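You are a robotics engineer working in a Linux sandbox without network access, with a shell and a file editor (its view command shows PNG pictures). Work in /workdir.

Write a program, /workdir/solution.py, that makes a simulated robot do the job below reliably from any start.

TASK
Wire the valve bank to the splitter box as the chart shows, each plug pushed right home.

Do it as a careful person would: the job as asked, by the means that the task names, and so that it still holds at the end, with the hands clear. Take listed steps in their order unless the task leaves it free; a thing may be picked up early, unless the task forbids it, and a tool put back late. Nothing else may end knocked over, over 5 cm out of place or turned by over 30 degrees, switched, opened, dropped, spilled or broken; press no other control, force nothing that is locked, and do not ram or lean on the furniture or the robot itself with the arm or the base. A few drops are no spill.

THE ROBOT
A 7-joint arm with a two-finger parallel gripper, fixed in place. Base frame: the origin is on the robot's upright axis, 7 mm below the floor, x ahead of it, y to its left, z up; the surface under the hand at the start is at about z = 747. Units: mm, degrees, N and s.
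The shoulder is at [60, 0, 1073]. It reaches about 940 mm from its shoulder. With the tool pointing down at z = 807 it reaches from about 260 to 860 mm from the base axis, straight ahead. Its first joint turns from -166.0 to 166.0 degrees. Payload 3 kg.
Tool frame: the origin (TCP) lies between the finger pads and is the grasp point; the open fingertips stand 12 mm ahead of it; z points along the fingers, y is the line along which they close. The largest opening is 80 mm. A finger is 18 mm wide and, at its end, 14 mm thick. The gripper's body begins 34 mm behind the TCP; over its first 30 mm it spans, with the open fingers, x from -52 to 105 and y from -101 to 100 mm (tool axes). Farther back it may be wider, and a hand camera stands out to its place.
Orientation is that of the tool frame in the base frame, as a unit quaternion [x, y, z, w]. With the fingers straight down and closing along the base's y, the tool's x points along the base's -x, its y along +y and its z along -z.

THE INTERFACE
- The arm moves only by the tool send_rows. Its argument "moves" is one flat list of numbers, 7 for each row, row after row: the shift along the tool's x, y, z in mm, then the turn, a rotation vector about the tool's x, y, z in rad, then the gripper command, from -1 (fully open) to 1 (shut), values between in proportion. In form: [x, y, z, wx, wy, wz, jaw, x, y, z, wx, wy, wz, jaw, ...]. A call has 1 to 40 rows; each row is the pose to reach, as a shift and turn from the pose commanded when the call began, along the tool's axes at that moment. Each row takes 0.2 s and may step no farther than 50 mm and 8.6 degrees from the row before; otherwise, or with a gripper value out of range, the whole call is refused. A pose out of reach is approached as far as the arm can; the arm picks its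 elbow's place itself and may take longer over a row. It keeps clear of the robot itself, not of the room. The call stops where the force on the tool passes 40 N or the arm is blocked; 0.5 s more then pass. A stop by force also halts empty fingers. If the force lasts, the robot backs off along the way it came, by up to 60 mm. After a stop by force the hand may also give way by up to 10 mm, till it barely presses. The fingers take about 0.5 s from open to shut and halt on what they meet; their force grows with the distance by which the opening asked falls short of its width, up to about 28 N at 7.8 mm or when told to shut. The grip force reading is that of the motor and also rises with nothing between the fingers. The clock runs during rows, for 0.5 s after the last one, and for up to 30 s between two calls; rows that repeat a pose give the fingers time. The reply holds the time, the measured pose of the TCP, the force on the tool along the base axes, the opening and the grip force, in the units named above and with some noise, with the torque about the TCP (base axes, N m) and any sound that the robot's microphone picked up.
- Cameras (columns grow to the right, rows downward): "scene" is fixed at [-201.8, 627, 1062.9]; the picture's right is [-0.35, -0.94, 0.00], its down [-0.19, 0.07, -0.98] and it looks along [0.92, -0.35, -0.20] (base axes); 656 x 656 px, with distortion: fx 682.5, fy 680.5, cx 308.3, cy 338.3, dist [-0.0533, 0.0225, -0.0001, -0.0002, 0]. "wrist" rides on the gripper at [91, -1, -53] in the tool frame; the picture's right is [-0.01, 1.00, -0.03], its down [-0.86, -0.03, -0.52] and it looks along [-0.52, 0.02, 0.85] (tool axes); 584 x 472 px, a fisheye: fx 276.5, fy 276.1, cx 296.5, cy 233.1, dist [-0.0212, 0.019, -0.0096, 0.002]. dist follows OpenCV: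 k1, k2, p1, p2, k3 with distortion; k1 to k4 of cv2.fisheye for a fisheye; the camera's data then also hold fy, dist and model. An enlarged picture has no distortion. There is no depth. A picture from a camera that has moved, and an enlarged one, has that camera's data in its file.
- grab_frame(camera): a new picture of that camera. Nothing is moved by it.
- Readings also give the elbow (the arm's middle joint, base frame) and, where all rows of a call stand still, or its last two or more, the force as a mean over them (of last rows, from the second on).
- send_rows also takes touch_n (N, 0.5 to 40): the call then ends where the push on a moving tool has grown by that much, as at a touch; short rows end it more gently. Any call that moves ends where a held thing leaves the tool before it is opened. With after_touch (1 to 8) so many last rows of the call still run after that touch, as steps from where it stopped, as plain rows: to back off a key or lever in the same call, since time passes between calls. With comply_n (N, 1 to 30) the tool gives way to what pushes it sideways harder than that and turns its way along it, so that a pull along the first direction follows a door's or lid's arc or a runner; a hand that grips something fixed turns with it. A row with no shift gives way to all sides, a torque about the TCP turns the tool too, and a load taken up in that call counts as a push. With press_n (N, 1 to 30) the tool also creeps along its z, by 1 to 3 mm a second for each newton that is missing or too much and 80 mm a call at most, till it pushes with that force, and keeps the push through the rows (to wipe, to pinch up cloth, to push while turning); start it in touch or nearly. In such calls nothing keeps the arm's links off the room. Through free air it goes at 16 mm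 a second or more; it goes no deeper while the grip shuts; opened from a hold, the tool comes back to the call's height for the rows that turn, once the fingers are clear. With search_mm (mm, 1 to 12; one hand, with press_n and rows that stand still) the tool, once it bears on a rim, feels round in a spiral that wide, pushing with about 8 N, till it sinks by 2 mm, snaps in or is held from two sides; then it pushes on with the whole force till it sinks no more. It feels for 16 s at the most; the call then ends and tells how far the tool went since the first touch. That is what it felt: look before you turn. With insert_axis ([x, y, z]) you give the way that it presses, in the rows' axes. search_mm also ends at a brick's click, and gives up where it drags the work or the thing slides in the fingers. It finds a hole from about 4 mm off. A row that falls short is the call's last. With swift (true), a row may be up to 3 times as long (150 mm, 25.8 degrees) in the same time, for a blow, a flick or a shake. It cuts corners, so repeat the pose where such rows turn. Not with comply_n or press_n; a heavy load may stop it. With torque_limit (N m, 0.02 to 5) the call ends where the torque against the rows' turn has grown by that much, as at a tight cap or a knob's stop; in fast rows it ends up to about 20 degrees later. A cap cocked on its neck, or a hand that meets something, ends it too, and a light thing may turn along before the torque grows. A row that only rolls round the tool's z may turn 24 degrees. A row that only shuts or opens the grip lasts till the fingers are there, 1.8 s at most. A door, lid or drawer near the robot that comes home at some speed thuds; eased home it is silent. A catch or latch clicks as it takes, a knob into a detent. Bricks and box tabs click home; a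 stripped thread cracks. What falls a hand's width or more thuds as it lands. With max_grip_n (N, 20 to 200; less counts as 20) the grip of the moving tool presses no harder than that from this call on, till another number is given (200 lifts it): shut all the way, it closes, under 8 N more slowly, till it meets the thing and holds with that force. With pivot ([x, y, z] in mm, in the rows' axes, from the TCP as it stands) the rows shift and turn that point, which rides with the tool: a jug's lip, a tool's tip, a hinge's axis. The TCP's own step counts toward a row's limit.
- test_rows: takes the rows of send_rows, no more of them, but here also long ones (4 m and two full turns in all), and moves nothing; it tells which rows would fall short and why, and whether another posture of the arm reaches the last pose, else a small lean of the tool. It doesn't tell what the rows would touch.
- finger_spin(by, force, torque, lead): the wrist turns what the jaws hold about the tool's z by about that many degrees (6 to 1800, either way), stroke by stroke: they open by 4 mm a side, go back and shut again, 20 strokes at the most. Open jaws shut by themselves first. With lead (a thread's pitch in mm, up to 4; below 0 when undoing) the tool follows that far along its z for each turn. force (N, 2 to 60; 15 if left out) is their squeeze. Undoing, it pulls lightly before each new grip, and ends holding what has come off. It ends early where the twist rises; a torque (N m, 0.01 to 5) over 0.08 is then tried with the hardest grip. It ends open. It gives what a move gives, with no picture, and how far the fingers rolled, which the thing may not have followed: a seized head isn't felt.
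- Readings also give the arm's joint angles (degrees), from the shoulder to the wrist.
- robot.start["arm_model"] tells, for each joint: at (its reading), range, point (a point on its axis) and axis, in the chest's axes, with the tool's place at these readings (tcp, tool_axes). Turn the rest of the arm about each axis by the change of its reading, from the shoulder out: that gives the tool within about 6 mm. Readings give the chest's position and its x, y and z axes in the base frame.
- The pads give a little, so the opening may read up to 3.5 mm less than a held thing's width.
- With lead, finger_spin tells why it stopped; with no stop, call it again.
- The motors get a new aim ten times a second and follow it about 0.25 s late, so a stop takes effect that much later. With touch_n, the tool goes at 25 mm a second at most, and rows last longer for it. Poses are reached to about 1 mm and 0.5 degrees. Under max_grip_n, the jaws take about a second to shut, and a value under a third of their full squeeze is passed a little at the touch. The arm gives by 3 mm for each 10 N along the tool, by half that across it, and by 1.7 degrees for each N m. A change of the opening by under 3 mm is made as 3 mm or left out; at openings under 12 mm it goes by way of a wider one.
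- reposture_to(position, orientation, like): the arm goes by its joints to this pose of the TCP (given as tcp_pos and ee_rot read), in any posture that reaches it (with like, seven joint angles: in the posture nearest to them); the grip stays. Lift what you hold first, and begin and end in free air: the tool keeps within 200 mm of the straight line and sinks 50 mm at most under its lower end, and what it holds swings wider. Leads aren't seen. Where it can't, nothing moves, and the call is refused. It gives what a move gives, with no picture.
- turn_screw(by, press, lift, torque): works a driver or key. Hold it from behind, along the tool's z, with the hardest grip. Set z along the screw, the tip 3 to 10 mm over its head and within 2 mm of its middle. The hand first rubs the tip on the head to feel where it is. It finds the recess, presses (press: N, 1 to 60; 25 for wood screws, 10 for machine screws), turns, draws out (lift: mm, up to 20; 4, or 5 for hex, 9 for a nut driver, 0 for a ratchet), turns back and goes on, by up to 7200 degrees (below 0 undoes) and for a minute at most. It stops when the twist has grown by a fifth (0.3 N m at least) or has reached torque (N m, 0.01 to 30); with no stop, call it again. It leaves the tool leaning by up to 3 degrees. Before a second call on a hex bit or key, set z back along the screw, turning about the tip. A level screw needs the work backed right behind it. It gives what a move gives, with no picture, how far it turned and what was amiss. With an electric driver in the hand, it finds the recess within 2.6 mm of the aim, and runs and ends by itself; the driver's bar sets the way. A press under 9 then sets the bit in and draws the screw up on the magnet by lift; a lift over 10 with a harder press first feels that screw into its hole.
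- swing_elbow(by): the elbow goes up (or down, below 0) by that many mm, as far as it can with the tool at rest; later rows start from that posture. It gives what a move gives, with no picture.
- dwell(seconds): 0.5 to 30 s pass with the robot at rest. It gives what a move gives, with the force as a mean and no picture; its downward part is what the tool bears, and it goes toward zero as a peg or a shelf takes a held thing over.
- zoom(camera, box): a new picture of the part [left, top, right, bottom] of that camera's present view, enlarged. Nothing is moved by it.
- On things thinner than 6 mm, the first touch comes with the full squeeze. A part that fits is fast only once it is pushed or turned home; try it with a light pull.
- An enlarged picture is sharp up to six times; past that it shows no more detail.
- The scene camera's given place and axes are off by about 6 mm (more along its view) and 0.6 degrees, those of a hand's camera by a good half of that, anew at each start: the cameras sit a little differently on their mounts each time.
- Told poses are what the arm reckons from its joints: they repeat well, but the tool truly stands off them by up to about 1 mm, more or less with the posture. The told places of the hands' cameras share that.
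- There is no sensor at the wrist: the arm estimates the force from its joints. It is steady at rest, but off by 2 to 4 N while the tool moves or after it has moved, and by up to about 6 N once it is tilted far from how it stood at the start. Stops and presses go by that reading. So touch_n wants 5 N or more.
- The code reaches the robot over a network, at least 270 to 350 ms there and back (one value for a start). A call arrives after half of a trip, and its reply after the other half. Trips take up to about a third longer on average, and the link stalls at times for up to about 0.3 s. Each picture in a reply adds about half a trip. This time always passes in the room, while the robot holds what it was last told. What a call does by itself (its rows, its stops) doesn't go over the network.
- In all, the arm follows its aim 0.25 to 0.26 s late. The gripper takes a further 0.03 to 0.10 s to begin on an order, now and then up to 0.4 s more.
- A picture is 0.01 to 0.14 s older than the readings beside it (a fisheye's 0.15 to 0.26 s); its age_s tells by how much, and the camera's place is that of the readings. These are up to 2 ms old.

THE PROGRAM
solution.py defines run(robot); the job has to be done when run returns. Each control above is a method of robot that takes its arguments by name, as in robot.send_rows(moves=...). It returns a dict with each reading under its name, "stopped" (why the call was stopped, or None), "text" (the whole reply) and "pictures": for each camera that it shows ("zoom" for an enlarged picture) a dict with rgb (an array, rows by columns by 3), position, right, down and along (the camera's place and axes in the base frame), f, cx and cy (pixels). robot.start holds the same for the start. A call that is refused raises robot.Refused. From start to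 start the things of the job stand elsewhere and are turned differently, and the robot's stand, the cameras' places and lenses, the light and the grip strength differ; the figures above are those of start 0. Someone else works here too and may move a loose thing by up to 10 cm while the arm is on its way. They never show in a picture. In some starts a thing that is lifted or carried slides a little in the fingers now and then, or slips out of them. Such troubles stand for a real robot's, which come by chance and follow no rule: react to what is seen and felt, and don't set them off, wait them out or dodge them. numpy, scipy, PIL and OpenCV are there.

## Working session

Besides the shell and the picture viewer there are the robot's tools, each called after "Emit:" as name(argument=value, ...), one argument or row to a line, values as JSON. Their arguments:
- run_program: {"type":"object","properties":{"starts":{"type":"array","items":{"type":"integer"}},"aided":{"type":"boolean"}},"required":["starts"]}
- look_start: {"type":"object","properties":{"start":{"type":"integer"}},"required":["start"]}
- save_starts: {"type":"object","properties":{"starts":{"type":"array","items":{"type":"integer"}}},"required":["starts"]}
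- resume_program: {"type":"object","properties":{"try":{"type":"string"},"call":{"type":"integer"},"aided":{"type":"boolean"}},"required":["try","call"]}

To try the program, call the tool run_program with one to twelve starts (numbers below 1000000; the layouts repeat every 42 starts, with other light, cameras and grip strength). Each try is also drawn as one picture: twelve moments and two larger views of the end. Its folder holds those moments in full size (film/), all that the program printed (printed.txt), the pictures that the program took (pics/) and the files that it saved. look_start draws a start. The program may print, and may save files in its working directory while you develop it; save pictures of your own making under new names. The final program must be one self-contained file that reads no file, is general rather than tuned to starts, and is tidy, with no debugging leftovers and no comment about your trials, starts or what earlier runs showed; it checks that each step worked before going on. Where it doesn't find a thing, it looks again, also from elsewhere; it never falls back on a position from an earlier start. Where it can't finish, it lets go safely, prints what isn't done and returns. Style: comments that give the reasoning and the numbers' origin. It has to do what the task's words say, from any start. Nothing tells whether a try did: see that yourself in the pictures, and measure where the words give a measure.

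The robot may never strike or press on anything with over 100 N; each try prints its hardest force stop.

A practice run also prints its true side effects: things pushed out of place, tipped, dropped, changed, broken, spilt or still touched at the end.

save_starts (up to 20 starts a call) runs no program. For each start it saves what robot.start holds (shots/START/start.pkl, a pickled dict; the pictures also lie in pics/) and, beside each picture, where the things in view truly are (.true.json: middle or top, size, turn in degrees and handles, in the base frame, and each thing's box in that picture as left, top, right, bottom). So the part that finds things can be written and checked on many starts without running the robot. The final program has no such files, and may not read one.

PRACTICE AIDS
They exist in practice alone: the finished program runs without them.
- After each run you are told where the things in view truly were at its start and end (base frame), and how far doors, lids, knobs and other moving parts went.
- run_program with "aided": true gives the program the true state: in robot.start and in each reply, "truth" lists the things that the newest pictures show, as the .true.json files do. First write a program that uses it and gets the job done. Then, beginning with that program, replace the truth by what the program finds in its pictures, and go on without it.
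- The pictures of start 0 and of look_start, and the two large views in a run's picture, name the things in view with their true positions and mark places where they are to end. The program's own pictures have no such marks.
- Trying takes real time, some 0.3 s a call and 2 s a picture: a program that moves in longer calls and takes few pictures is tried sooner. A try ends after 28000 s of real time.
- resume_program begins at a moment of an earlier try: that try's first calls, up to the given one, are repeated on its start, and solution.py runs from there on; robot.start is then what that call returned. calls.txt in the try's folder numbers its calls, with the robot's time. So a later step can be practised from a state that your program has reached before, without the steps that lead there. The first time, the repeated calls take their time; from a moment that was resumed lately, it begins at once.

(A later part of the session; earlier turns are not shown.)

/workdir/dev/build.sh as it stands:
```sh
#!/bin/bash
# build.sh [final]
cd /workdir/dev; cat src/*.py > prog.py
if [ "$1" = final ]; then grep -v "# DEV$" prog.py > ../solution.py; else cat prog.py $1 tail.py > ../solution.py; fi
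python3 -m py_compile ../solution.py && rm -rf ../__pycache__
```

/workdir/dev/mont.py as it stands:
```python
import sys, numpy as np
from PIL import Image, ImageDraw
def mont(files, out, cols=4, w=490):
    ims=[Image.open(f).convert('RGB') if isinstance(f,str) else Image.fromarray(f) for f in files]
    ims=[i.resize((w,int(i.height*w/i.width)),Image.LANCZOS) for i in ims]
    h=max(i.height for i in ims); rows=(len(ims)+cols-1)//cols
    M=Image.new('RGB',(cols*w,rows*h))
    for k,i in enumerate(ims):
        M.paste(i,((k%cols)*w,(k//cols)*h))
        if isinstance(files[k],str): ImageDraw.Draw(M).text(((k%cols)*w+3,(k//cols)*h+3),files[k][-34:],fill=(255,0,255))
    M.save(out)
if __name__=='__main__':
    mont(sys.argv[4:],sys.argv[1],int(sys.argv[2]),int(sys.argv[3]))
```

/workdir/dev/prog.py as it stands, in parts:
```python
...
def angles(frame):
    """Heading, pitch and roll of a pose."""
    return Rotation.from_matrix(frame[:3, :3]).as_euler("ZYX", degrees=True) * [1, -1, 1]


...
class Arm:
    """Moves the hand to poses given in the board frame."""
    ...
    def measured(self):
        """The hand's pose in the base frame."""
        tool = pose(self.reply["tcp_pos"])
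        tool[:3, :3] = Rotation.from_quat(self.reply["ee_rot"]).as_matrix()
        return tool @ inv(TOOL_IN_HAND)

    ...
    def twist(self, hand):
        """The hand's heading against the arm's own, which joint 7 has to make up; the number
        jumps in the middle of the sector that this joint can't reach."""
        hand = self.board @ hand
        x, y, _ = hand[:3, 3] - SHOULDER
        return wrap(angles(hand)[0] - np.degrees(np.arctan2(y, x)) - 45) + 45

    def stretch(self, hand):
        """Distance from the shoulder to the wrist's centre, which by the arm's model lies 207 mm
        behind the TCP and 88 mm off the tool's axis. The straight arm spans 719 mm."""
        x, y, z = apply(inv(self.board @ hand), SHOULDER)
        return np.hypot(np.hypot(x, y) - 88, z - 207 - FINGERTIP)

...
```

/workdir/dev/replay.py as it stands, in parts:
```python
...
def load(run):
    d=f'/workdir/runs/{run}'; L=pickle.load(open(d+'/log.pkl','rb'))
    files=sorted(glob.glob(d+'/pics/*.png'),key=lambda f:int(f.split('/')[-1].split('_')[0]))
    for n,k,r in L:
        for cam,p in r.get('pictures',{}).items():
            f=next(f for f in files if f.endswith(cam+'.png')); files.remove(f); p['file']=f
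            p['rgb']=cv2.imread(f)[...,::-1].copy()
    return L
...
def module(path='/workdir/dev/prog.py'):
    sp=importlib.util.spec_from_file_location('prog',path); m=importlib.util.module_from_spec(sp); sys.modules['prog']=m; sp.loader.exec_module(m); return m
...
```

```bash
cd /workdir/dev; cat src/e_leads.py; cat tail.py; cat brief.py; cat ed.py; cat shot.py; cat /tmp/t1.py
```

```text
# ----------------------------------------------------------------------------------- finding plugs

def rings(*sections):
    """Corners of octagons round the plug's axis, each given as (x, half width across the flats)."""
    turn = np.radians(np.arange(22.5, 360, 45))
    return np.concatenate([np.c_[np.full(8, x), np.cos(turn), np.sin(turn)] * (1, r, r)
                           for x, half in sections for r in [half / np.cos(turn[0])]])


PLUG_PARTS = {"cable": rings((-32, 2.8), (-20.7, 2.8)),
              "boot": rings((-20.7, 2.9), (-10.4, 4.4)),
              "body": rings((-10.4, 5.8), (-9, 7.5), (10.3, 7.5)),
              "collar": rings((10.6, 7.5), (22, 7.5)),
              "nose": rings((22, 4.1), (31, 4.1), (PLUG_TIP, 3.2))}
Plug = namedtuple("Plug", "colour pose")


def plug_outline(view, frame, scale):
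    """Points on the plug, in its own frame, that the view shows on the border of its coloured
    part, and those on the border of its black nose."""
    corners = {name: points * scale for name, points in PLUG_PARTS.items()}
    hulls, depth = {}, {}
    for name, points in corners.items():
        pixels = view.project(apply(frame, points)).astype(np.float32)
        order = cv2.convexHull(pixels, returnPoints=False).ravel()
        hulls[name], corners[name] = pixels[order], points[order]
        depth[name] = norm(apply(frame, points.mean(0)) - view.position)

    def border(name, covers):
        loop = corners[name]
        points = np.concatenate([np.linspace(a, b, int(norm(b - a) / 1.5) + 1, endpoint=False)
                                 for a, b in zip(loop, np.roll(loop, -1, 0))])
        pixels = view.project(apply(frame, points)).tolist()
        return points[[all(cv2.pointPolygonTest(hulls[cover], pixel, False) < 0 for cover in covers)
                       for pixel in pixels]]

    def collar_before(name):
        return ["collar"] if depth["collar"] < depth[name] else []

    return (np.r_[border("body", ["boot", "cable"] + collar_before("body")), border("boot", ["body", "cable"])],
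            border("nose", collar_before("nose")))


class Sight:
    """A view sorted into the leads' colours and black, with the distances to their borders."""

    def __init__(self, view):
        self.view = view
        self.masks = colour_masks(view.rgb)
        value = view.rgb.max(-1)
        self.masks["black"] = (value < 0.45 * np.percentile(value, 70)) & ~np.any(list(self.masks.values()), 0)
        self.borders = {}

    def border(self, colour):
        """By how many pixels each pixel lies outside the colour's area; below 0 inside it."""
        if colour not in self.borders:
            mask = self.masks[colour].astype(np.uint8)
            inner, outer = (cv2.distanceTransform(m, cv2.DIST_L2, 5) for m in (mask, 1 - mask))
            self.borders[colour] = ndimage.gaussian_filter(np.clip(outer - inner, -99, 99) + mask - 0.5, 0.7)
        return self.borders[colour]

    def outside(self, colour, points):
        """The same for points in space, in mm."""
        # Sampling gives 0 beyond the picture, which the offset turns into "far outside".
        pixels = self.view.sample(self.border(colour) - 99, points) + 99
        return pixels * norm(points - self.view.position, axis=-1) / self.view.focal[0]


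def fit_plug(sights, colour, guess, scale, leeway=(5, 5, 5, 20, 10), nose=True):
    """Slide the plug's model from `guess` till its outline lies on the borders in the pictures.
    `leeway` says how far x, y, z, heading and pitch are likely to be off. Returns the pose, and the
    share of the coloured outline that then fits."""
    frame, x = guess, np.zeros(5)
    for tolerance in (4.0, 1.5, 0.7, 0.4):
        outlines = [(sight, kind, points) for sight in sights
                    for kind, points in zip((colour, "black")[:1 + nose], plug_outline(sight.view, frame, scale))]

        def misses(x):
            trial = guess @ pose(x[:3], *x[3:])
            return [sight.outside(kind, apply(trial, points)) for sight, kind, points in outlines]

        def residuals(x):
            miss = np.concatenate(misses(x))
            # The cost of a miss levels off, so that a lead lying across the plug does no harm.
            return np.r_[miss / np.hypot(miss, tolerance), x / leeway * 0.4 / tolerance]

        # Differences of 0.02 mm or degrees: finer ones drown in the pictures' single precision.
        def slopes(x):
            return np.transpose([residuals(x + step) - residuals(x - step) for step in np.eye(5) / 100]) * 50

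        x = least_squares(residuals, x, slopes, x_scale=leeway, max_nfev=12).x
        frame = guess @ pose(x[:3], *x[3:])
    coloured = [miss for miss, outline in zip(misses(x), outlines) if outline[1] == colour]
    return frame, np.mean(np.abs(np.concatenate(coloured)) < 1.2)


def point_plug(sights, colour, middle, scale):
    """The likeliest pose of a plug whose body is near `middle`: colour on the body and the boot,
    none beside them or on the collar, black on the nose."""
    on = np.r_[grid([-7, 0, 7], [-5, 0, 5], [0]).reshape(-1, 3), grid([-24, -20, -16, -13], [0], [0])]
    off = np.r_[grid([-7, 0, 7], [-11, 11], [0]), grid([-19, -16], [-8, 8], [0]),
                grid([17, 20], [-3, 3], [0])].reshape(-1, 3)
    frames = np.array([pose(middle, heading, pitch) @ pose((along, 0, 0)) for heading in range(0, 360, 8)
                       for pitch in (0, -20, 20, -40, -60) for along in (0, 3)])
    score = -0.5 * np.abs(frames[:, 2, 0])      # level is likeliest
    for kind, points, sign in ((colour, on, -2), (colour, off, 2), ("black", grid([27, 30], [0], [0]), -1)):
        placed = np.einsum("fij,pj->fpi", frames[:, :3, :3], points * scale) + frames[:, None, :3, 3]
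        score += sign * np.mean([np.clip(sight.outside(kind, placed), -1.5, 1.5) for sight in sights], (0, 2))
    return frames[score.argmax()]


def floor_height(points):
    """The board is 800 x 320 mm; 3 mm are added for the doubt about its edge."""
    return np.where((np.abs(points[..., :2]) < (403, 163)).all(-1), 0.0, -BOARD_THICKNESS)


def settled(frame, scale):
    """A plug that seems to lie flat, within the errors of the fit, is taken to do so exactly."""
    heading, pitch, _ = angles(frame)
    resting = floor_height(frame[:3, 3]) + PLUG_WIDTH * scale / 2
    if abs(frame[2, 3] - resting) < 1.8 and -4.5 < pitch < 2.5:     # its shadow makes the nose look low
        return at_height(pose(frame[:3, 3], heading), resting)
    return pose(frame[:3, 3], heading, pitch)


class Survey:
    """The leads around one spot of the board, from three pictures.

    A 2 mm cell of space holds a lead if all pictures that see it show that lead's colour there.
    Where such cells make a thick lump, there is a plug."""

    def __init__(self, bench, x, y=-90.0):
        self.bench, self.spot, self.sights, self.ranges = bench, (x, y), [], []
        # The camera trails the fingers by 91 mm, so these three stand round the spot.
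        for dx, dy in ((-65, 65), (0, -50), (65, 65)):
            bench.arm.travel(bench.within_reach(pose((x + dx, y + dy, 130), 90)), WIDE_OPEN)
            self.sights.append(Sight(bench.look()))
            self.ranges.append(self.free_range(self.sights[-1].view))
        cells = grid(x + np.arange(-170, 170, 2), np.arange(y - 130, min(y + 190, 130), 2), np.arange(-12, 72, 2))
        self.plugs, self.cables = [], {}
        for colour, filled in self.carve(cells).items():
            plugs = self.find_plugs(colour, cells, filled)
            self.plugs += plugs
            self.cables[colour] = self.cable_points(colour, plugs)

    def free_range(self, view):
        """For each pixel, how far it sees before a block or a finger is in the way."""
        height, width = view.rgb.shape[:2]
        rays = view.rays(grid(np.arange(height // 2), np.arange(width // 2))[..., ::-1] * 2 + 0.5)
        solids = [(block, boxes * self.bench.scale) for block, boxes in zip(self.bench.blocks, BLOCK_BOXES)]
        solids.append((self.bench.arm.hand, np.r_[HAND_BOXES[:3], finger_boxes(WIDE_OPEN)]))
        reach = np.min([ray_range(apply(inv(frame), view.position), rays @ frame[:3, :3], boxes)
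                        for frame, boxes in solids], 0)
        reach[rays @ view.camera[:3, 2] < np.cos(np.radians(60))] = 0      # the lens's dark rim
        return cv2.resize(reach, (width, height), interpolation=cv2.INTER_NEAREST)

    def seen(self, points):
        return [sight.view.sample(reach, points, order=0) > norm(points - sight.view.position, axis=-1)
                for sight, reach in zip(self.sights, self.ranges)]

    def carve(self, cells):
        seen = np.array(self.seen(cells))
        codes = seen * np.array([sight.view.sample(colour_codes(sight.masks), cells, order=0)
                                 for sight in self.sights], np.uint8)
        solid = ~np.any(seen & (codes == 0), 0)
        # In one picture another lead may be in front.
        return {colour: solid & (np.sum(codes == k + 1, 0) >= 2) for k, colour in enumerate(COLOURS)}

    def find_plugs(self, colour, cells, filled):
        # A plug's body fills a 14 mm cube, a cable less than a third of it.
        density = ndimage.uniform_filter(filled.astype(np.float32), 7, mode="constant")
        plugs, scale = [], self.bench.scale
        lumps, density = cells[density > 0.42], density[density > 0.42]
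        while len(lumps):
            same = norm(lumps - lumps[density.argmax()], axis=1) < 18
            middle = np.average(lumps[same], 0, density[same] ** 6)
            sights = [sight for sight, sees in zip(self.sights, self.seen(middle[None])) if sees]
            if len(sights) >= 2:
                frame, share = fit_plug(sights, colour, point_plug(sights, colour, middle, scale), scale)
                if share > 0.55 and all(norm((frame - plug.pose)[:3, 3]) > 12 for plug in plugs):
                    plugs.append(Plug(colour, settled(frame, scale)))
                    same |= norm((lumps - frame[:3, 3]) * (1, 1, 0.5), axis=1) < 22
            lumps, density = lumps[~same], density[~same]
        return plugs

    def cable_points(self, colour, plugs):
        """Points along the cable's core. Each pixel of its middle line is followed down to the
        height at which the other pictures show that line too, in doubt the lowest."""
        heights, points = np.arange(-8.0, 72), []
        for sight in self.sights:
            border = sight.border(colour)
            core = (border < -1) & (border < ndimage.minimum_filter(border, 3) + 0.25)
            rays, eye = sight.view.rays(np.argwhere(core)[::2, ::-1]), sight.view.position
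            rays = rays[rays[:, 2] < -0.6, None]
            trials = eye + rays * (heights[:, None] - eye[2]) / rays[..., 2:]
            seen = np.array(self.seen(trials))
            outside = seen * np.array([other.outside(colour, trials) for other in self.sights])
            cost = np.maximum(outside, -1.5).sum(0) + 0.02 * np.abs(heights - CABLE_RADIUS)
            cost[(outside.max(0) > 0) | (seen.sum(0) < np.where(heights < 10, 2, 3))] = np.inf
            points.append(trials[np.arange(len(trials)), cost.argmin(1)][np.isfinite(cost.min(1))])
        points = np.concatenate(points)
        for plug in plugs:
            body = np.array([[(-21, -12, -25), (22, 12, 25)]])
            points = points[box_distance(apply(inv(plug.pose), points), body) > 0]
        # Chance matches stand alone.
        return points[KDTree(points).query_ball_point(points, 4.0, return_length=True) >= 6]


def finger_boxes(opening):
    """Each finger is 14 mm thick over its last 16 mm and flares outward above that."""
    y = opening / 2
    left = np.array([[(-9.5, y, 0), (9.5, y + 14, 16)], [(-10, y, 16), (10, y + 20, 30)],
                     [(-11, y, 30), (11, y + 27, 46)]])
    return np.r_[left, np.sort(left * (1, -1, 1), 1)]




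# ---- development recorder
import pickle as _pickle, traceback as _tb
class _Rec:
    def __init__(s, robot):
        s._r = robot; s.start = robot.start; s.Refused = robot.Refused; s.log = [('start', {}, s._strip(robot.start))]
    def _strip(s, r):
        r = dict(r)
        r['pictures'] = {k: {a: b for a, b in p.items() if a != 'rgb'} for k, p in r.get('pictures', {}).items()}
        return r
    def __getattr__(s, name):
        f = getattr(s._r, name)
        def g(**k):
            r = f(**k); s.log.append((name, k, s._strip(r))); return r
        return g
_run = run
def run(robot):
    import builtins, sys
    rec = _Rec(robot); out = open('notes.txt', 'w')
    globals()['print'] = lambda *a, **k: (builtins.print(f'[{len(rec.log)-1}]', *a, file=out, flush=True))
    try: _run(rec)
    except Exception: _tb.print_exc(file=sys.stdout); _tb.print_exc(file=out)
    finally:
        _pickle.dump(rec.log, open('log.pkl', 'wb')); out.close()
        builtins.print(''.join(open('notes.txt').readlines()[-1:]))
import sys,glob,re
for d in sorted(glob.glob('/workdir/runs/'+sys.argv[1]+'*')):
    print('==',d.split('/')[-1]); line=''
    for l in open(d+'/notes.txt'):
        m=re.match(r'\[(\d+)\]\s+(\S+)(.*)',l)
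        if not m: print(l.rstrip()); continue
        n,k,r=m.groups(); r=re.sub(r'\s+',' ',r).replace('[ ','[').replace(' ]',']')
        if k=='DO':
            print(line); w=r.split(); line=f'{n} {w[0][0]}{w[4]} {w[5][:5]}'
        elif k=='HOME': w=r.split(); line+=f' H{"" if w[0]=="True" else "NOSNAP"} {w[1]} F{w[2]} e{w[4]}'
        elif k=='held': w=re.findall(r'-?[\d.]+',r); line+=f' h{w[1]}({w[5]},{w[7]},{w[8]})'
        elif k=='rim': w=re.findall(r'-?[\d.]+',r); line+=f' r{w[0]}({w[1]},{w[2]})'
        elif k=='inspect':
            w=re.findall(r'-?[\d.]+|[A-D]',r)
            if float(w[1])<.9 or abs(float(w[2]))>.8: line+=f' i{w[0]}:{w[1]},{w[2]}'
        elif k in('option','check','down','width','tip','push','home','block','PROBE'): pass
        else: line+=f' {k}{r}'
    print(line)
import glob
def sub(old,new,count=1):
    hits=[p for p in glob.glob('/workdir/dev/src/*.py') if old in open(p).read()]
    assert len(hits)==1 and open(hits[0]).read().count(old)==count,(hits,old)
    s=open(hits[0]).read(); open(hits[0],'w').write(s.replace(old,new))
def between(start,end,new):
    hits=[p for p in glob.glob('/workdir/dev/src/*.py') if start in open(p).read()]
    assert len(hits)==1,(hits,start)
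    s=open(hits[0]).read(); i=s.index(start); j=s.index(end,i+len(start)) if end else len(s)
    open(hits[0],'w').write(s[:i]+new+s[j:])
"""shot.py run call... : pictures at or just before the given calls"""
from replay import *
L=load(sys.argv[1]); ims=[]
for c in map(int,sys.argv[2:]):
    while not L[c][2].get('pictures'): c-=1
    im=list(L[c][2]['pictures'].values())[-1]['rgb'].copy(); cv2.putText(im,str(c),(5,25),0,.8,(255,0,255),2); ims.append(cv2.resize(im,(584,472)))
mont(ims,'/tmp/m.png',min(len(ims),3),584)
HELD = np.array([[0.98183583950446, 0.0036379106038290556, -0.18969752204763038, 3.643786981006322], [-0.0036910693371806627, 0.9999931853105668, 7.307238971038765e-05, -0.11735429505819184], [0.18969649514875278, 0.0006284416158732656, 0.9818425763784204, 1.467765363566329], [0.0, 0.0, 0.0, 1.0]])
SEAT = np.array([[-0.0005598724006679666, -0.9999998432714352, 0.0, 93.05848897595719], [0.9999998432714352, -0.0005598724006679666, 0.0, -24.406128133927766], [0.0, 0.0, 1.0, 48.1985189105776], [0.0, 0.0, 0.0, 1.0]])
BOARD = np.array([[0.05484557115685168, 0.9984948489223561, 0.0, 679.7650406517511], [-0.9984948489223561, 0.05484557115685168, -0.0, -184.11550843046737], [-0.0, 0.0, 1.0, 752.1746451397395], [0.0, 0.0, 0.0, 1.0]])
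CMD = np.array([[0.9802061819339793, -0.05936580777170759, 0.18886911278984522, 644.3608445059265], [0.058216690380469914, 0.9982362127633004, 0.011631014105704121, -279.1243680399629], [-0.189226472406889, -0.00040545726685201603, 0.9819333876311821, 799.6011194459016], [0.0, 0.0, 0.0, 1.0]])
NOSE = np.array(10.300489928470213)
def run(robot):
    arm = Arm(robot); arm.board, arm.commanded, arm.opening, arm.checks = BOARD, CMD, 0.0, 5
    tip = lambda: apply(inv(SEAT) @ arm.hand @ HELD, (27, 0, 0)) + (NOSE - 27, 0, 0)
    def at(d, a=(0, 0, 0), o=(0, 0)): return SEAT @ pose((d - NOSE + 27, *o), *a) @ pose((-27, 0, 0)) @ inv(HELD)
    def note(): return f'{tip()[0]:.1f}/{arm.push(SEAT).round().astype(int)}'
    for a in [(0, 0, 0), (0, 3, 0), (0, -3, 0), (2, 0, 0), (-2, 0, 0), (0, 0, 8), (0, 0, -8), (0, 0, 0)]:
        arm.glide(at(-5, a), at(-2, a), step=3); o = []
        for d in (2, 5, 7, 8.5):
            arm.go(at(d, a), step=1.5); o.append(note())
            if tip()[0] < d - 4: break
        print(a, *o)
        arm.go(at(-5, a), step=3)
    for r in [(0, 3, 0), (2, 0, 0), (0, 0, 6)]:
        r = np.array(r); arm.glide(at(-5), at(-2), step=3); o = []
        for d in (2, 5, 7.5):
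            arm.go(at(d), step=1.5)
            if tip()[0] < d - 4: break
        o.append(note())
        for _ in range(2):
            arm.send([at(d, r), at(d, r), at(d), at(d, -r), at(d, -r), at(d), at(d)]); o.append(note())
        print('rock', r, *o)
        arm.go(at(-5), step=3)
```

```bash
cd /workdir/dev; cat replay.py; cat state.py; python3 - <<'E'
import pickle,numpy as np
L=pickle.load(open('/workdir/runs/016_start13/log.pkl','rb'))
for c in range(343,352):
    n,k,r=L[c]
    print(c,n,{a:(len(b)//7 if a=='moves' else b) for a,b in k.items()}); print('   ',r['text'][:900].replace('\n',' | '))
print(L[0][2]['arm_model'])
E
sed -n '/^\[2[89]/,/^\[360/p' /workdir/runs/016_start13/notes.txt | grep -v "push\|home\|inspect" | head -50
```

```text
import sys, pickle, glob, importlib.util, numpy as np, cv2
sys.path.insert(0,'/workdir/dev')
from mont import mont
np.set_printoptions(precision=2,suppress=True,linewidth=200)
def load(run):
    d=f'/workdir/runs/{run}'; L=pickle.load(open(d+'/log.pkl','rb'))
    files=sorted(glob.glob(d+'/pics/*.png'),key=lambda f:int(f.split('/')[-1].split('_')[0]))
    for n,k,r in L:
        for cam,p in r.get('pictures',{}).items():
            f=next(f for f in files if f.endswith(cam+'.png')); files.remove(f); p['file']=f
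            p['rgb']=cv2.imread(f)[...,::-1].copy()
    return L
class End(BaseException): pass
class Fake:
    class Refused(Exception): pass
    def __init__(s,L,stop=None): s.L=L; s.i=0; s.start=L[0][2]; s.stop=stop or len(L)
    def __getattr__(s,name):
        def g(**k):
            s.i+=1
            if s.i>=s.stop or s.L[s.i][0]!=name: raise End(f'{s.i} {name}')
            return s.L[s.i][2]
        return g
def module(path='/workdir/dev/prog.py'):
    sp=importlib.util.spec_from_file_location('prog',path); m=importlib.util.module_from_spec(sp); sys.modules['prog']=m; sp.loader.exec_module(m); return m
def truth(L,name):
    for n,k,r in L:
        for t in r.get('truth',[]):
            if t['name']==name: return t
def true_plugs(m,board,scale,replies):
    out={}
    for r in replies:
        for t in r.get('truth',[]):
            if 'plug' in t['name']:
                out[(t['name'],)+tuple(t['centre'])]=(t['name'].split()[0],np.linalg.inv(board)@m.pose(t['centre'],t['yaw']+90,t['tilt']-90)@m.pose((-5.5*scale,0,0)))
    return list(out.values())
COL=dict(red=(255,0,255),green=(0,255,0),blue=(0,255,255),yellow=(255,255,255))
def draw(m,view,plugs=(),scale=1,boxes=(),pts=(),k=2):
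    im=cv2.resize(np.clip(view.rgb,0,255).astype(np.uint8),None,fx=k,fy=k,interpolation=cv2.INTER_CUBIC)
    f=lambda P:np.round(np.clip((view.project(P)+.5)*k-.5,-1e4,1e4)).astype(int)
    for c,fr in plugs:
        for P in m.plug_outline(view,fr,scale):
            for q in f(m.apply(fr,P)): cv2.circle(im,tuple(q.tolist()),1,COL[c],-1)
    for b in boxes:
        C=m.grid(*b.T).reshape(-1,3)
        for a in C:
            for c in C:
                if (a!=c).sum()==1: cv2.polylines(im,[f(np.linspace(a,c,20)).astype(np.int32)],False,(255,0,255),1)
    for P in pts:
        for q in f(P): cv2.circle(im,tuple(q.tolist()),1,(0,255,255),-1)
    return im
def plan(m,S,x,grips=()):
    im=np.full((560,680,3),255,np.uint8); f=lambda P:np.c_[(P[:,0]-x+170)*2,(50-P[:,1])*2].round().astype(np.int32)
    for b in S.bench.blocks: q=f(b); cv2.rectangle(im,tuple(q[0].tolist()),tuple(q[1].tolist()),(0,0,0),1)
    P=np.concatenate(list(S.cables.values())); P=P[np.argsort(P[:,2])]
    C=cv2.applyColorMap(np.clip((P[:,2]+10)*6,0,255).astype(np.uint8)[:,None],cv2.COLORMAP_JET)[:,0,::-1]
    for q,c in zip(f(P),C): cv2.circle(im,tuple(q.tolist()),2,c.tolist(),-1)
    for c,fr in S.plugs:
        for n,p in m.PLUG_PARTS.items(): cv2.polylines(im,[cv2.convexHull(f(m.apply(fr,p*S.bench.scale)))],True,dict(red=(255,0,0),green=(0,160,0),blue=(0,0,255),yellow=(220,180,0))[c],2)
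    for g in grips:
        for b in np.r_[m.HAND_BOXES[[0,3,4]],m.finger_boxes(g.opening)[[0,3]]]: cv2.polylines(im,[cv2.convexHull(f(m.apply(g.hand,m.grid(*b.T).reshape(-1,3))))],True,(120,120,120),1)
    return im
"""state.py run call: constants of the last enter() before that call"""
from replay import *
m=module(f'/workdir/runs/{sys.argv[1]}/solution.py'); m.print=lambda *a:None; L=load(sys.argv[1]); R=Fake(L,int(sys.argv[2])+1); en=m.Job.enter; st={}
def e(self,held,seat,feel): st.update(HELD=held,SEAT=seat); return en(self,held,seat,feel)
m.Job.enter=e
try: job=m.Job(R,m.Arm(R)); job.work()
except End as x: pass
st.update(BOARD=job.arm.board,CMD=job.arm.commanded,NOSE=np.array(job.nose))
for k,v in st.items(): print(f'{k} = np.array({v.tolist()})')
343 grab_frame {'camera': 'wrist'}
    taken
344 send_rows {'moves': 4}
    time_s: 642.2 | tcp_pos: [707.4, 245.6, 873.7] | ee_rot: [-0.087, 0.989, 0.037, -0.115] | ft_force: [0.4, 0.1, -0.1] | moment: [-0.02, 0.15, -0.13] | gripper_width: 79.9 | gripper_force: 0.1 | joint angles: [24.6, 45.7, -7.6, 78.0, 13.5, 69.3, 2.3] | elbow: [321.9, 107.9, 1234.8] | joints allow a turn about the tool's z of: [130.0, -230.0] | chest position: [-0.0, -0.1, 1073.1] | chest axes: [[1.0, -0.0001, 0.0], [0.0001, 1.0, 0.0], [0.0, 0.0, 1.0]]
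345 grab_frame {'camera': 'wrist'}
    taken
346 send_rows {'moves': 19}
    time_s: 649.5 | tcp_pos: [644.4, 238.6, 853.6] | ee_rot: [0.839, 0.536, -0.065, -0.069] | ft_force: [-0.2, 0.3, 1.1] | moment: [-0.02, 0.04, -0.15] | gripper_width: 24.1 | gripper_force: 0.0 | joint angles: [47.7, 39.5, -31.1, 99.4, 30.2, 58.8, 117.2] | elbow: [263.0, 159.9, 1271.9] | joints allow a turn about the tool's z of: [10.0, -360.0] | chest position: [-0.1, -0.1, 1073.1] | chest axes: [[1.0, 0.0, 0.0], [0.0, 1.0, 0.0], [0.0, 0.0, 1.0]]
347 grab_frame {'camera': 'wrist'}
    taken
348 send_rows {'moves': 5}
    time_s: 652.0 | tcp_pos: [650.2, 236.2, 794.9] | ee_rot: [0.806, 0.587, -0.03, -0.072] | ft_force: [1.1, 0.1, 0.9] | moment: [0.17, 0.28, -0.16] | gripper_width: 24.1 | gripper_force: 0.0 | joint angles: [44.1, 44.3, -26.3, 100.2, 34.2, 49.5, 106.6] | elbow: [281.9, 164.0, 1248.0] | joints allow a turn about the tool's z of: [20.0, -360.0] | chest position: [-0.1, -0.1, 1073.1] | chest axes: [[1.0, 0.0, 0.0], [0.0, 1.0, 0.0], [0.0, 0.0, 1.0]]
349 send_rows {'moves': 6, 'touch_n': 8}
    time_s: 654.1 | tcp_pos: [662.5, 235.7, 777.0] | ee_rot: [0.778, 0.625, -0.019, -0.061] | ft_force: [0.5, -0.5, 1.6] | moment: [0.23, 0.1, -0.15] | gripper_width: 24.1 | gripper_force: 0.0 | joint angles: [42.5, 47.2, -24.8, 97.8, 33.8, 47.2, 101.6] | elbow: [292.0, 166.2, 1233.0] | joints allow a turn about the tool's z of: [20.0, -360.0] | chest position: [-0.1, -0.1, 1073.1] | chest axes: [[1.0, 0.0, 0.0], [0.0, 1.0, 0.0], [0.0, 0.0, 1.0]]
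350 send_rows {'moves': 9, 'touch_n': 8}
    time_s: 656.7 | tcp_pos: [673.3, 235.6, 758.3] | ee_rot: [0.755, 0.653, -0.008, -0.056] | ft_force: [0.3, 0.9, 0.9] | moment: [-0.06, 0.1, -0.11] | gripper_width: 24.1 | gripper_force: 0.0 | joint angles: [40.6, 50.1, -23.0, 95.4, 34.2, 45.1, 97.1] | elbow: [302.2, 165.1, 1217.0] | joints allow a turn about the tool's z of: [30.0, -350.0] | chest position: [-0.1, -0.1, 1073.1] | chest axes: [[1.0, 0.0, 0.0], [0.0, 1.0, 0.0], [0.0, 0.0, 1.0]]
351 send_rows {'moves': 5}
    time_s: 658.5 | tcp_pos: [681.9, 234.3, 849.8] | ee_rot: [0.755, 0.653, -0.008, -0.056] | ft_force: [0.8, 0.7, 0.4] | moment: [0.0, 0.2, -0.19] | gripper_width: 24.1 | gripper_force: 0.0 | joint angles: [42.4, 41.2, -26.7, 96.2, 29.3, 52.8, 100.1] | elbow: [279.9, 150.2, 1261.9] | joints allow a turn about the tool's z of: [30.0, -350.0] | chest position: [-0.1, -0.1, 1073.1] | chest axes: [[1.0, 0.0, 0.0], [0.0, 1.0, 0.0], [0.0, 0.0, 1.0]]
{'at': [62.89, -18.32, 0.13, 141.88, 0.04, 56.46, 62.99], 'range': [[-164.0, 164.0], [-99.0, 99.0], [-164.0, 164.0], [6.0, 174.0], [-164.0, 164.0], [-33.0, 179.0], [-209.0, 119.0]], 'point': [[60.0, 0.0, 0.0], [60.0, 0.0, 0.0], [14.7, -88.4, 300.0], [50.3, -18.6, 325.9], [216.3, 307.1, 182.3], [216.3, 307.1, 182.3], [256.2, 385.5, 75.3]], 'axis': [[0.0, 0.0, 1.0], [-0.8901, 0.4557, 0.0], [-0.1432, -0.2798, 0.9493], [-0.8911, 0.4538, -0.0007], [0.3785, 0.7423, -0.5529], [-0.8909, 0.4542, -0.0001], [-0.0001, -0.0005, -1.0]], 'slides': [False, False, False, False, False, False, False], 'tcp': [256.2, 385.4, -24.7], 'tool_axes': [[-1.0, 0.0, 0.0001], [0.0, 1.0, -0.0005], [-0.0001, -0.0005, -1.0]]}
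[28]   option red plug for port 1 [-308.  -76.    7.] [-180.   -0.] 0.33 ('straight', 0.0, array([-180.,   -5.]))
[28]   option blue plug for port 2 [-274. -152.    7.] [-179.   -0.] 0.0 ('straight', 0.0, array([-179.,   -5.]))
[28]   option yellow plug for port 3 [-246.  -44.    7.] [131.  -0.] 0.0 ('pinch', np.float64(17.7), array([111.,  15.]))
[28]   option green plug for port 4 [-268. -110.    7.] [-180.   -0.] 0.03 ('straight', 0.0, array([-180.,   -5.]))
[28] DO green plug for port 4 straight
[30]   check 1.0 [-0.3 -0.1 -0. ] [ 0.2 -0.1  0. ]
[33]   down [-0.2  0.5  0.1] [ 0. -0.  1.] 23.7 None
[34]   width 13.7 14.9
[37]   held 1 1.0 [[0.9, 0.5, -0.1], [0.9, 0.5, -0.4]] -0.6
[37]   rim [0.91 0.3  0.2  4.9 ]
[39]     tip [-1.7  0.3 -0.3] [1. 0. 1.]
[48]   HOME True -0.5 15 eased 4
[52]   block 0 [-0.1  0.6] 0.03
[58]   option red plug for port A [269. -75.   7.] [ 1. -0.] 0.86 ('rake', np.float64(29.1), array([75., 15.]))
[58]   option green plug for port B [ 279. -100.    7.] [-27.  -0.] 0.0 ('pinch', np.float64(14.0), array([-27.,  -0.]))
[58]   option blue plug for port C [ 274. -150.    7.] [-1. -0.] 0.0 ('straight', np.float64(0.4), array([-1., -0.]))
[58]   option yellow plug for port D [243. -21.   7.] [ 7. -0.] 0.0 None
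[58] DO blue plug for port C straight
[60]   check 1.0 [-0.4 -0.2 -0. ] [ 0.4 -0.1 -0. ]
[63]   down [ 0.7 -0.1 -0. ] [ 0. -0.  1.] 24.1 None
[64]   width 14.1 14.9
[67]   held 1 1.0 [[0.6, 0.4, -0.4], [0.6, 0.3, -0.7]] -0.5
[67]   rim [0.89 0.3  0.2  4.9 ]
[69]     tip [-2.7  0.1 -0.4] [0. 0. 0.]
[78]   HOME True -0.5 15 eased 2
[82]   block 1 [-0.1  0.4] 0.09
[88]   option red plug for port A [269. -75.   7.] [ 0. -0.] 0.86 ('rake', np.float64(29.1), array([105.,  15.]))
[88]   option green plug for port B [ 279. -100.    7.] [-27.  -0.] 0.0 ('pinch', np.float64(14.0), array([-27.,  -0.]))
[88]   option yellow plug for port D [243. -21.   7.] [ 7. -0.] 0.0 None
[88] DO green plug for port B pinch
[90]   check 1.0 [ 0.2 -0.7 -0. ] [-0.4 -0.1  0. ]
[93]   down [-0.1  0.2 -0.4] [1. 0. 1.] 19.6 None
[94]   width 14.4 14.9
[104]   option red plug for port A [268. -76.   7.] [ 0. -0.] 0 ('pinch', np.float64(14.9), array([ 0., -0.]))
[104]   option green plug for port B [ 283. -127.    7.] [-23.  -0.] 0.0 ('straight', np.float64(0.0), array([-23.,  -5.]))
[104]   option yellow plug for port D [243. -21.   7.] [ 7. -0.] 0.0 None
[104] DO green plug for port B straight
[106]   check 1.0 [-0.3 -0.7 -0. ] [-0.6 -0.1  0. ]
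[109]   down [ 0.2  0.1 -0.1] [ 1. -0.  1.] 24.1 None
[110]   width 14.1 14.9
[113]   held 1 1.0 [[2.3, 0.4, -0.9], [2.3, 0.4, -0.7]] 0.3
[113]   rim [0.75 0.   0.3  4.9 ]
[115]     tip [-2.  -0.1 -0.3] [ 1. -0.  0.]
[124]   HOME True 0.2 15 eased 4
[128]   block 1 [-0.1  1. ] 0.04
[130]   block 0 [-0.   0.9] 0.06
[136]   option red plug for port A [268. -75.   7.] [ 0. -0.] 0 ('pinch', np.float64(14.1), array([ 0., -0.]))
[136]   option yellow plug for port D [243. -21.   7.] [ 7. -0.] 0.0 None
[136] DO red plug for port A pinch
[138]   check 1.0 [ 0.2 -0.6 -0. ] [-0.6 -0.   0. ]
```

```bash
cd /workdir/dev; ./build.sh; cat > t4.py <<'E'
from replay import *
m=module()
import glob
rows=[]
for d in sorted(glob.glob('/workdir/runs/016*')):
    L=pickle.load(open(d+'/log.pkl','rb'))
    class R: start=L[0][2]
    a=m.Arm(R)
    for i,(n,k,r) in enumerate(L):
        if n!='send_rows': continue
        a.reply=r; h=a.measured(); tw=a.twist(h); j=r['joint angles']; al=r.get("joints allow a turn about the tool's z of")
        rows.append((tw,m.angles(h)[1],j[6],j[2],j[4],j[5],a.stretch(h),*(al or (0,0))))
        if d.endswith('13') and 338<i<372: print(i,np.round(rows[-1],1))
rows=np.array(rows)
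for lo in range(-120,210,20):
    s=rows[(rows[:,0]>=lo)&(rows[:,0]<lo+20)]
    if len(s): print(lo,len(s),'tw+j7',np.percentile(s[:,0]+s[:,2],[0,50,100]).round(),'tw-al0',np.percentile(s[:,0]-s[:,7],[0,50,100]).round(),'tw-al1',np.percentile(s[:,0]-s[:,8],[0,50,100]).round())
E
python3 t4.py; grep -A25 "^\[3[34]" /workdir/runs/016_start13/notes.txt | grep -v "push\|home\|inspect" | head -30
```

```text
339 [-107.2  -45.1   59.4    1.    57.5   55.2  603.3   60.  -320. ]
340 [ -41.   -21.5   36.1   -4.3   16.8   97.5  719.3   80.  -250. ]
342 [ -26.8  -16.7   15.7   -8.2   15.9   66.2  589.4  110.  -260. ]
344 [ -10.2  -12.8    2.3   -7.6   13.5   69.3  648.4  130.  -230. ]
346 [ 223.     2.   117.2  -31.1   30.2   58.8  576.2   10.  -360. ]
348 [-130.    -2.1  106.6  -26.3   34.2   49.5  571.7   20.  -360. ]
349 [-124.1   -2.7  101.6  -24.8   33.8   47.2  580.7   20.  -360. ]
350 [-119.6   -3.5   97.1  -23.    34.2   45.1  589.7   30.  -350. ]
351 [-119.2   -3.5  100.1  -26.7   29.3   52.8  588.3   30.  -350. ]
352 [-115.4   -3.3   99.6  -28.2   25.4   58.1  599.8   30.  -350. ]
353 [ -13.    -2.4   11.4   -0.5    3.8   79.3  719.3  110.  -220. ]
355 [  11.    -2.   -13.1   -1.9    3.8   65.2  686.2  140.  -210. ]
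357 [  14.6   -1.3  -15.9   -1.8    2.5   71.9  675.2  140.  -210. ]
359 [  14.4   -1.2  -15.3   -0.7    1.9   66.9  691.   140.  -210. ]
361 [  17.3   -1.   -18.2   -0.7    1.7   66.   689.7  150.  -200. ]
363 [  26.3   -0.4  -27.6   -1.2    1.9   51.7  607.8  170.  -210. ]
365 [  26.9   -0.4  -27.7   -0.7    1.5   64.8  687.   160.  -190. ]
367 [-104.8   -0.1   92.1  -24.8   22.6   51.2  611.6   40.  -340. ]
369 [-104.3   -2.    89.2  -21.4   25.8   46.5  615.1   40.  -340. ]
370 [-103.9   -2.2   88.4  -20.6   26.3   44.8  617.1   40.  -340. ]
371 [-103.4   -2.1   87.8  -19.8   26.6   43.9  621.5   40.  -340. ]
-120 18 tw+j7 [-53. -16. -12.] tw-al0 [-168. -144. -141.] tw-al1 [212. 229. 237.]
-100 34 tw+j7 [-36. -17.  -5.] tw-al0 [-152. -142. -130.] tw-al1 [189. 219. 238.]
-80 84 tw+j7 [-45. -13.   3.] tw-al0 [-169. -143. -125.] tw-al1 [213. 227. 250.]
-60 128 tw+j7 [-28. -16.   2.] tw-al0 [-160. -147. -121.] tw-al1 [204. 228. 251.]
-40 44 tw+j7 [-22.  -2.   6.] tw-al0 [-159. -138. -120.] tw-al1 [208. 234. 251.]
-20 562 tw+j7 [-23.  -1.   8.] tw-al0 [-161. -142. -114.] tw-al1 [200. 232. 251.]
0 525 tw+j7 [-64.  -3.   7.] tw-al0 [-184. -143. -111.] tw-al1 [146. 231. 266.]
20 612 tw+j7 [-58.  -3.  10.] tw-al0 [-178. -138. -118.] tw-al1 [142. 226. 252.]
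40 57 tw+j7 [-31.  -5.  15.] tw-al0 [-165. -153. -127.] tw-al1 [204. 232. 259.]
60 147 tw+j7 [-16.  11.  40.] tw-al0 [-171. -147. -105.] tw-al1 [210. 247. 261.]
80 102 tw+j7 [-9. 19. 51.] tw-al0 [-171. -147. -111.] tw-al1 [202. 247. 263.]
100 21 tw+j7 [ 2. 18. 63.] tw-al0 [-157. -128. -114.] tw-al1 [218. 243. 276.]
120 10 tw+j7 [1. 3. 6.] tw-al0 [-157. -157. -127.] tw-al1 [213. 243. 243.]
160 6 tw+j7 [6. 7. 8.] tw-al0 [-154. -152. -124.] tw-al1 [216. 243. 250.]
[33]   down [-0.2  0.5  0.1] [ 0. -0.  1.] 23.7 None
[34]   width 13.7 14.9
[37]   held 1 1.0 [[0.9, 0.5, -0.1], [0.9, 0.5, -0.4]] -0.6
[37]   rim [0.91 0.3  0.2  4.9 ]
[39]     tip [-1.7  0.3 -0.3] [1. 0. 1.]
[48]   HOME True -0.5 15 eased 4
[52]   block 0 [-0.1  0.6] 0.03
[58]   option red plug for port A [269. -75.   7.] [ 1. -0.] 0.86 ('rake', np.float64(29.1), array([75., 15.]))
[58]   option green plug for port B [ 279. -100.    7.] [-27.  -0.] 0.0 ('pinch', np.float64(14.0), array([-27.,  -0.]))
[58]   option blue plug for port C [ 274. -150.    7.] [-1. -0.] 0.0 ('straight', np.float64(0.4), array([-1., -0.]))
[58]   option yellow plug for port D [243. -21.   7.] [ 7. -0.] 0.0 None
[58] DO blue plug for port C straight
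[60]   check 1.0 [-0.4 -0.2 -0. ] [ 0.4 -0.1 -0. ]
[63]   down [ 0.7 -0.1 -0. ] [ 0. -0.  1.] 24.1 None
[64]   width 14.1 14.9
[67]   held 1 1.0 [[0.6, 0.4, -0.4], [0.6, 0.3, -0.7]] -0.5
[67]   rim [0.89 0.3  0.2  4.9 ]
[69]     tip [-2.7  0.1 -0.4] [0. 0. 0.]
--
[331]   check 1.0 [-0.1 -0.5 -0. ] [-0.8 -0.1  0. ]
[334]   down [-0.  -0.1  0. ] [1. 3. 0.] 42.5 None
[335]   width 3.3 14.9
[345]   option yellow plug for port D [ 233. -137.    9.] [-43.  -8.] 0.32 ('straight', np.float64(0.8), array([-43.,  -3.]))
[345] DO yellow plug for port D straight
[347]   check 1.0 [-0.4 -0.2 -0. ] [0.7 0.  0. ]
[350]   down [-25.4 -45.6  -3.8] [-0.  1.  1.] 24.1 None
[350] Setback: the fingers met something on the way down
[354]   block 0 [0.1 2.1] -0.05
[360]   block 1 [0.5 1.4] 0.0
[366]   option yellow plug for port D [ 233. -137.   10.] [-43.  -7.] 0.33 ('straight', np.float64(2.1), array([-43.,  -2.]))
```

```bash
cd /workdir/dev; grep -v "push\|home\|inspect\|rim\|held\|tip" /workdir/runs/016_start13/notes.txt | sed -n '/^\[136/,/^\[345/p'; grep -h -B1 -A3 "DO.*rake" /workdir/runs/01[46]*/notes.txt
```

```text
[136]   option red plug for port A [268. -75.   7.] [ 0. -0.] 0 ('pinch', np.float64(14.1), array([ 0., -0.]))
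[136]   option yellow plug for port D [243. -21.   7.] [ 7. -0.] 0.0 None
[136] DO red plug for port A pinch
[138]   check 1.0 [ 0.2 -0.6 -0. ] [-0.6 -0.   0. ]
[141]   down [-0.6  0.6  0.3] [-0.  1.  1.] 20.0 None
[142]   width 14.1 14.9
[152]   option red plug for port 1 [-303.  -76.    7.] [-180.   -0.] 0.37 ('straight', np.float64(0.0), array([-180.,   -5.]))
[152]   option yellow plug for port 3 [-260.  -40.    7.] [141.  -0.] 0.0 ('pinch', np.float64(21.5), array([101.,  15.]))
[152] DO yellow plug for port 3 pinch
[154]   check 1.0 [ 0.5 -0.1 -0. ] [ 0.  -0.1 -0. ]
[157]   down [0.  0.3 0.3] [0. 0. 1.] 41.8 None
[158]   width 14.1 14.9
[168]   option red plug for port A [ 262. -115.    7.] [-3. -0.] 0 ('straight', np.float64(0.0), array([-3., -5.]))
[168]   option yellow plug for port D [244. -21.   7.] [ 9. -0.] 0.0 None
[168] DO red plug for port A straight
[170]   check 1.0 [-0.6 -0.6 -0. ] [-0.3 -0.1  0. ]
[173]   down [ 0.2 -0.1  0.1] [-0. -0.  1.] 23.7 None
[174]   width 14.1 14.9
[189]   HOME True -0.8 19 eased 5
[193]   block 1 [-0.   1.4] -0.05
[199]   option red plug for port 1 [-293.  -75.    7.] [-176.   -0.] 0.0 ('pinch', np.float64(15.4), array([-176.,  -15.]))
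[199]   option blue plug for port 2 [-283. -160.    7.] [-167.   -0.] 0.55 ('straight', np.float64(0.0), array([-167.,   -5.]))
[199]   option yellow plug for port 3 [-285. -109.    7.] [150.  -0.] 0 ('straight', np.float64(0.0), array([150.,  -5.]))
[199] DO yellow plug for port 3 straight
[201]   check 1.0 [ 0.3 -0.  -0. ] [-0.5 -0.1  0. ]
[204]   down [0.2 0.3 0.3] [1. 1. 1.] 24.1 None
[205]   width 14.1 14.9
[220]   HOME True -0.4 19 eased 5
[224]   block 0 [-0.1  1. ] 0.07
[248]   option red plug for port 1 [-293.  -74.    7.] [-178.   -0.] 0.0 ('straight', np.float64(0.0), array([-178.,   -5.]))
[248]   option blue plug for port 2 [-292. -171.   -1.] [-161.   -0.] 0 ('straight', np.float64(0.0), array([-161.,   -5.]))
[248] DO blue plug for port 2 straight
[250]   check 0.99 [0.7 0.1 0. ] [-0.1 -0.  -0. ]
[253]   down [0.2 0.2 0.1] [-0.  0.  2.] 23.7 None
[254]   width 13.3 14.9
[271]   HOME True 1.6 25 eased 2
[275]   block 0 [0.  1.5] 0.05
[277]   block 1 [0.3 1.4] 0.0
[283]   option yellow plug for port D [251. -48.   7.] [25. -0.] 0.0 ('rake', np.float64(34.1), array([105.,  15.]))
[283] DO yellow plug for port D rake
[285]   check 1.0 [0.5 0.6 0. ] [-0.5 -0.   0. ]
[288]   down [ 0.1  0.3 -0.4] [0. 0. 2.] 0.0 None
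[296]   option red plug for port 1 [-294.  -74.    7.] [-177.   -0.] 0.0 ('straight', np.float64(0.4), array([-177.,  -10.]))
[296] DO red plug for port 1 straight
[298]   check 1.0 [-0.   0.2 -0. ] [ 0.1 -0.   0. ]
[301]   down [-0.  -0.3 -0.2] [1. 1. 2.] 24.1 None
[302]   width 13.7 14.9
[317]   HOME True -0.6 17 eased 2
[321]   block 1 [0.2 1.6] -0.02
[323]   block 0 [0.2 1.9] -0.04
[329]   option yellow plug for port D [252. -51.   7.] [17. -0.] 0.0 ('pinch', np.float64(27.7), array([-26., -45.]))
[329] DO yellow plug for port D pinch
[331]   check 1.0 [-0.1 -0.5 -0. ] [-0.8 -0.1  0. ]
[334]   down [-0.  -0.1  0. ] [1. 3. 0.] 42.5 None
[335]   width 3.3 14.9
[345]   option yellow plug for port D [ 233. -137.    9.] [-43.  -8.] 0.32 ('straight', np.float64(0.8), array([-43.,  -3.]))
[139]   option yellow plug for port D [288. -42.   7.] [ 2. -0.] 0.0 ('pinch', np.float64(15.3), array([ 2., -0.]))
[139] DO red plug for port A rake
[141]   check 1.0 [-0.3 -0.3 -0. ] [-0.3  0.   0. ]
[144]   down [ 0.2  0.3 -0.2] [ 1. -1.  0.] 0.0 None
[152]   option red plug for port 1 [-276.  -89.    7.] [152.  -0.] 0.0 ('pinch', np.float64(15.0), array([132.,  -0.]))
--
[283]   option yellow plug for port 3 [-256.  -15.    7.] [129.  -0.] 0.0 ('rake', np.float64(42.6), array([-165.,  -48.]))
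[283] DO yellow plug for port 3 rake
[285]   check 0.54 [-1.2  0.7 -0. ] [ 3.2 -0.   0. ]
[287]   down [-1.6 -1.2 33.2] [-3. -3.  5.] 0.0 stopped in row 3: the force on the tool changed by as much as was asked; the commanded pose now lies on the row's line, as far along as the tool got
[287] Setback: the fingers met something on the way down
--
[351]   option yellow plug for port 3 [-257.  -14.    7.] [129.  -0.] 0.0 ('rake', np.float64(50.4), array([-165.,  -48.]))
[351] DO yellow plug for port 3 rake
[353]   check 0.5 [-0.1 -0.1 -0. ] [0.8 0.  0. ]
[355]   down [-3.  -1.  40.3] [-4. -4.  7.] 0.0 stopped in row 3: the force on the tool changed by as much as was asked; the commanded pose now lies on the row's line, as far along as the tool got
[355] Setback: the fingers met something on the way down
--
[420]   option yellow plug for port 3 [-257.  -14.    7.] [129.  -0.] 0.0 ('rake', np.float64(51.3), array([-135.,  -48.]))
[420] DO yellow plug for port 3 rake
[422]   check 0.23 [-9.   4.9  0. ] [13.4  0.  -0. ]
[422] Setback: the yellow plug is no longer where it was
[425]   block 0 [0.1 4. ] -0.38
--
[433]   option yellow plug for port 3 [-257.  -14.    7.] [129.  -0.] 0.0 ('rake', np.float64(51.5), array([-135.,  -48.]))
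[433] DO yellow plug for port 3 rake
[435]   check 0.23 [-7.8  5.3  0. ] [15.2  0.   0. ]
[435] Setback: the yellow plug is no longer where it was
[438]   block 0 [-0.1  4.3] -0.43
--
[446]   option yellow plug for port 3 [-257.  -13.    7.] [129.  -0.] 0.0 ('rake', np.float64(51.3), array([-135.,  -48.]))
[446] DO yellow plug for port 3 rake
[448]   check 0.23 [-8.8  5.7  0. ] [14.9  0.   0. ]
[448] Setback: the yellow plug is no longer where it was
[451]   block 0 [-0.1  4.1] -0.42
--
[474]   option yellow plug for port 3 [-257.  -14.    7.] [129.  -0.] 0.0 ('rake', np.float64(51.4), array([-135.,  -48.]))
[474] DO yellow plug for port 3 rake
[476]   check 0.2 [-7.2  4.8  0. ] [13.2  0.   0. ]
[476] Setback: the yellow plug is no longer where it was
[479]   block 0 [-0.2  4. ] -0.36
--
[487]   option yellow plug for port 3 [-257.  -14.    7.] [129.  -0.] 0.0 ('rake', np.float64(51.5), array([-135.,  -48.]))
[487] DO yellow plug for port 3 rake
[489]   check 0.24 [-8.1  5.1  0. ] [14.4  0.   0. ]
[489] Setback: the yellow plug is no longer where it was
[492]   block 0 [-0.1  4.2] -0.4
--
[516]   option yellow plug for port 3 [-258.  -14.    7.] [125.  -0.] 0.0 ('rake', np.float64(47.8), array([-150.,  -48.]))
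[516] DO yellow plug for port 3 rake
[518]   check 0.23 [-7.4  1.5 -0. ] [ 1.3  0.  -0. ]
[518] Setback: the yellow plug is no longer where it was
[521]   block 0 [-0.1  4.4] -0.41
--
[283]   option yellow plug for port D [251. -48.   7.] [25. -0.] 0.0 ('rake', np.float64(34.1), array([105.,  15.]))
[283] DO yellow plug for port D rake
[285]   check 1.0 [0.5 0.6 0. ] [-0.5 -0.   0. ]
[288]   down [ 0.1  0.3 -0.4] [0. 0. 2.] 0.0 None
[296]   option red plug for port 1 [-294.  -74.    7.] [-177.   -0.] 0.0 ('straight', np.float64(0.4), array([-177.,  -10.]))
```

```bash
cd /workdir/dev; python3 - <<'E'
import pickle,numpy as np
L=pickle.load(open('/workdir/runs/016_start13/log.pkl','rb'))
for c in range(288,291):
    n,k,r=L[c]
    print(c,n,{a:(len(b)//7 if a=='moves' else b) for a,b in k.items()}); print('   ',r['text'][:330].replace('\n',' | '), r['stopped'])
E
python3 shot.py 016_start13 280 285 326
```

```text
288 send_rows {'moves': 8, 'touch_n': 8}
    time_s: 535.0 | tcp_pos: [812.8, 326.5, 772.0] | ee_rot: [-0.535, 0.834, 0.07, 0.111] | ft_force: [0.3, -0.1, 1.9] | moment: [0.04, 0.07, -0.21] | gripper_width: 0.0 | gripper_force: 24.7 | joint angles: [18.1, 72.2, 7.3, 50.3, 5.0, 47.1, -48.8] | elbow: [366.9, 110.9, 1092.1] | joints allow a turn about the tool's z of: [180.0, -170.0] | chest pos None
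289 send_rows {'moves': 20, 'touch_n': 12}
    time_s: 539.9 | tcp_pos: [753.8, 253.8, 772.6] | ee_rot: [-0.535, 0.834, 0.07, 0.111] | ft_force: [0.8, 0.8, 0.5] | moment: [0.09, 0.12, -0.25] | gripper_width: 0.0 | gripper_force: 25.4 | joint angles: [12.5, 53.5, 7.8, 86.0, 9.6, 31.1, -56.6] | elbow: [353.0, 76.1, 1195.0] | joints allow a turn about the tool's z of: [200.0, -180.0] | chest posit None
290 send_rows {'moves': 5}
    time_s: 541.7 | tcp_pos: [754.3, 253.7, 853.6] | ee_rot: [-0.535, 0.834, 0.07, 0.111] | ft_force: [1.1, -0.4, 0.0] | moment: [0.14, 0.2, -0.13] | gripper_width: 0.0 | gripper_force: 24.8 | joint angles: [12.0, 44.4, 8.1, 89.0, 9.1, 37.0, -54.9] | elbow: [331.2, 69.0, 1241.8] | joints allow a turn about the tool's z of: [190.0, -180.0] | chest posit None
```

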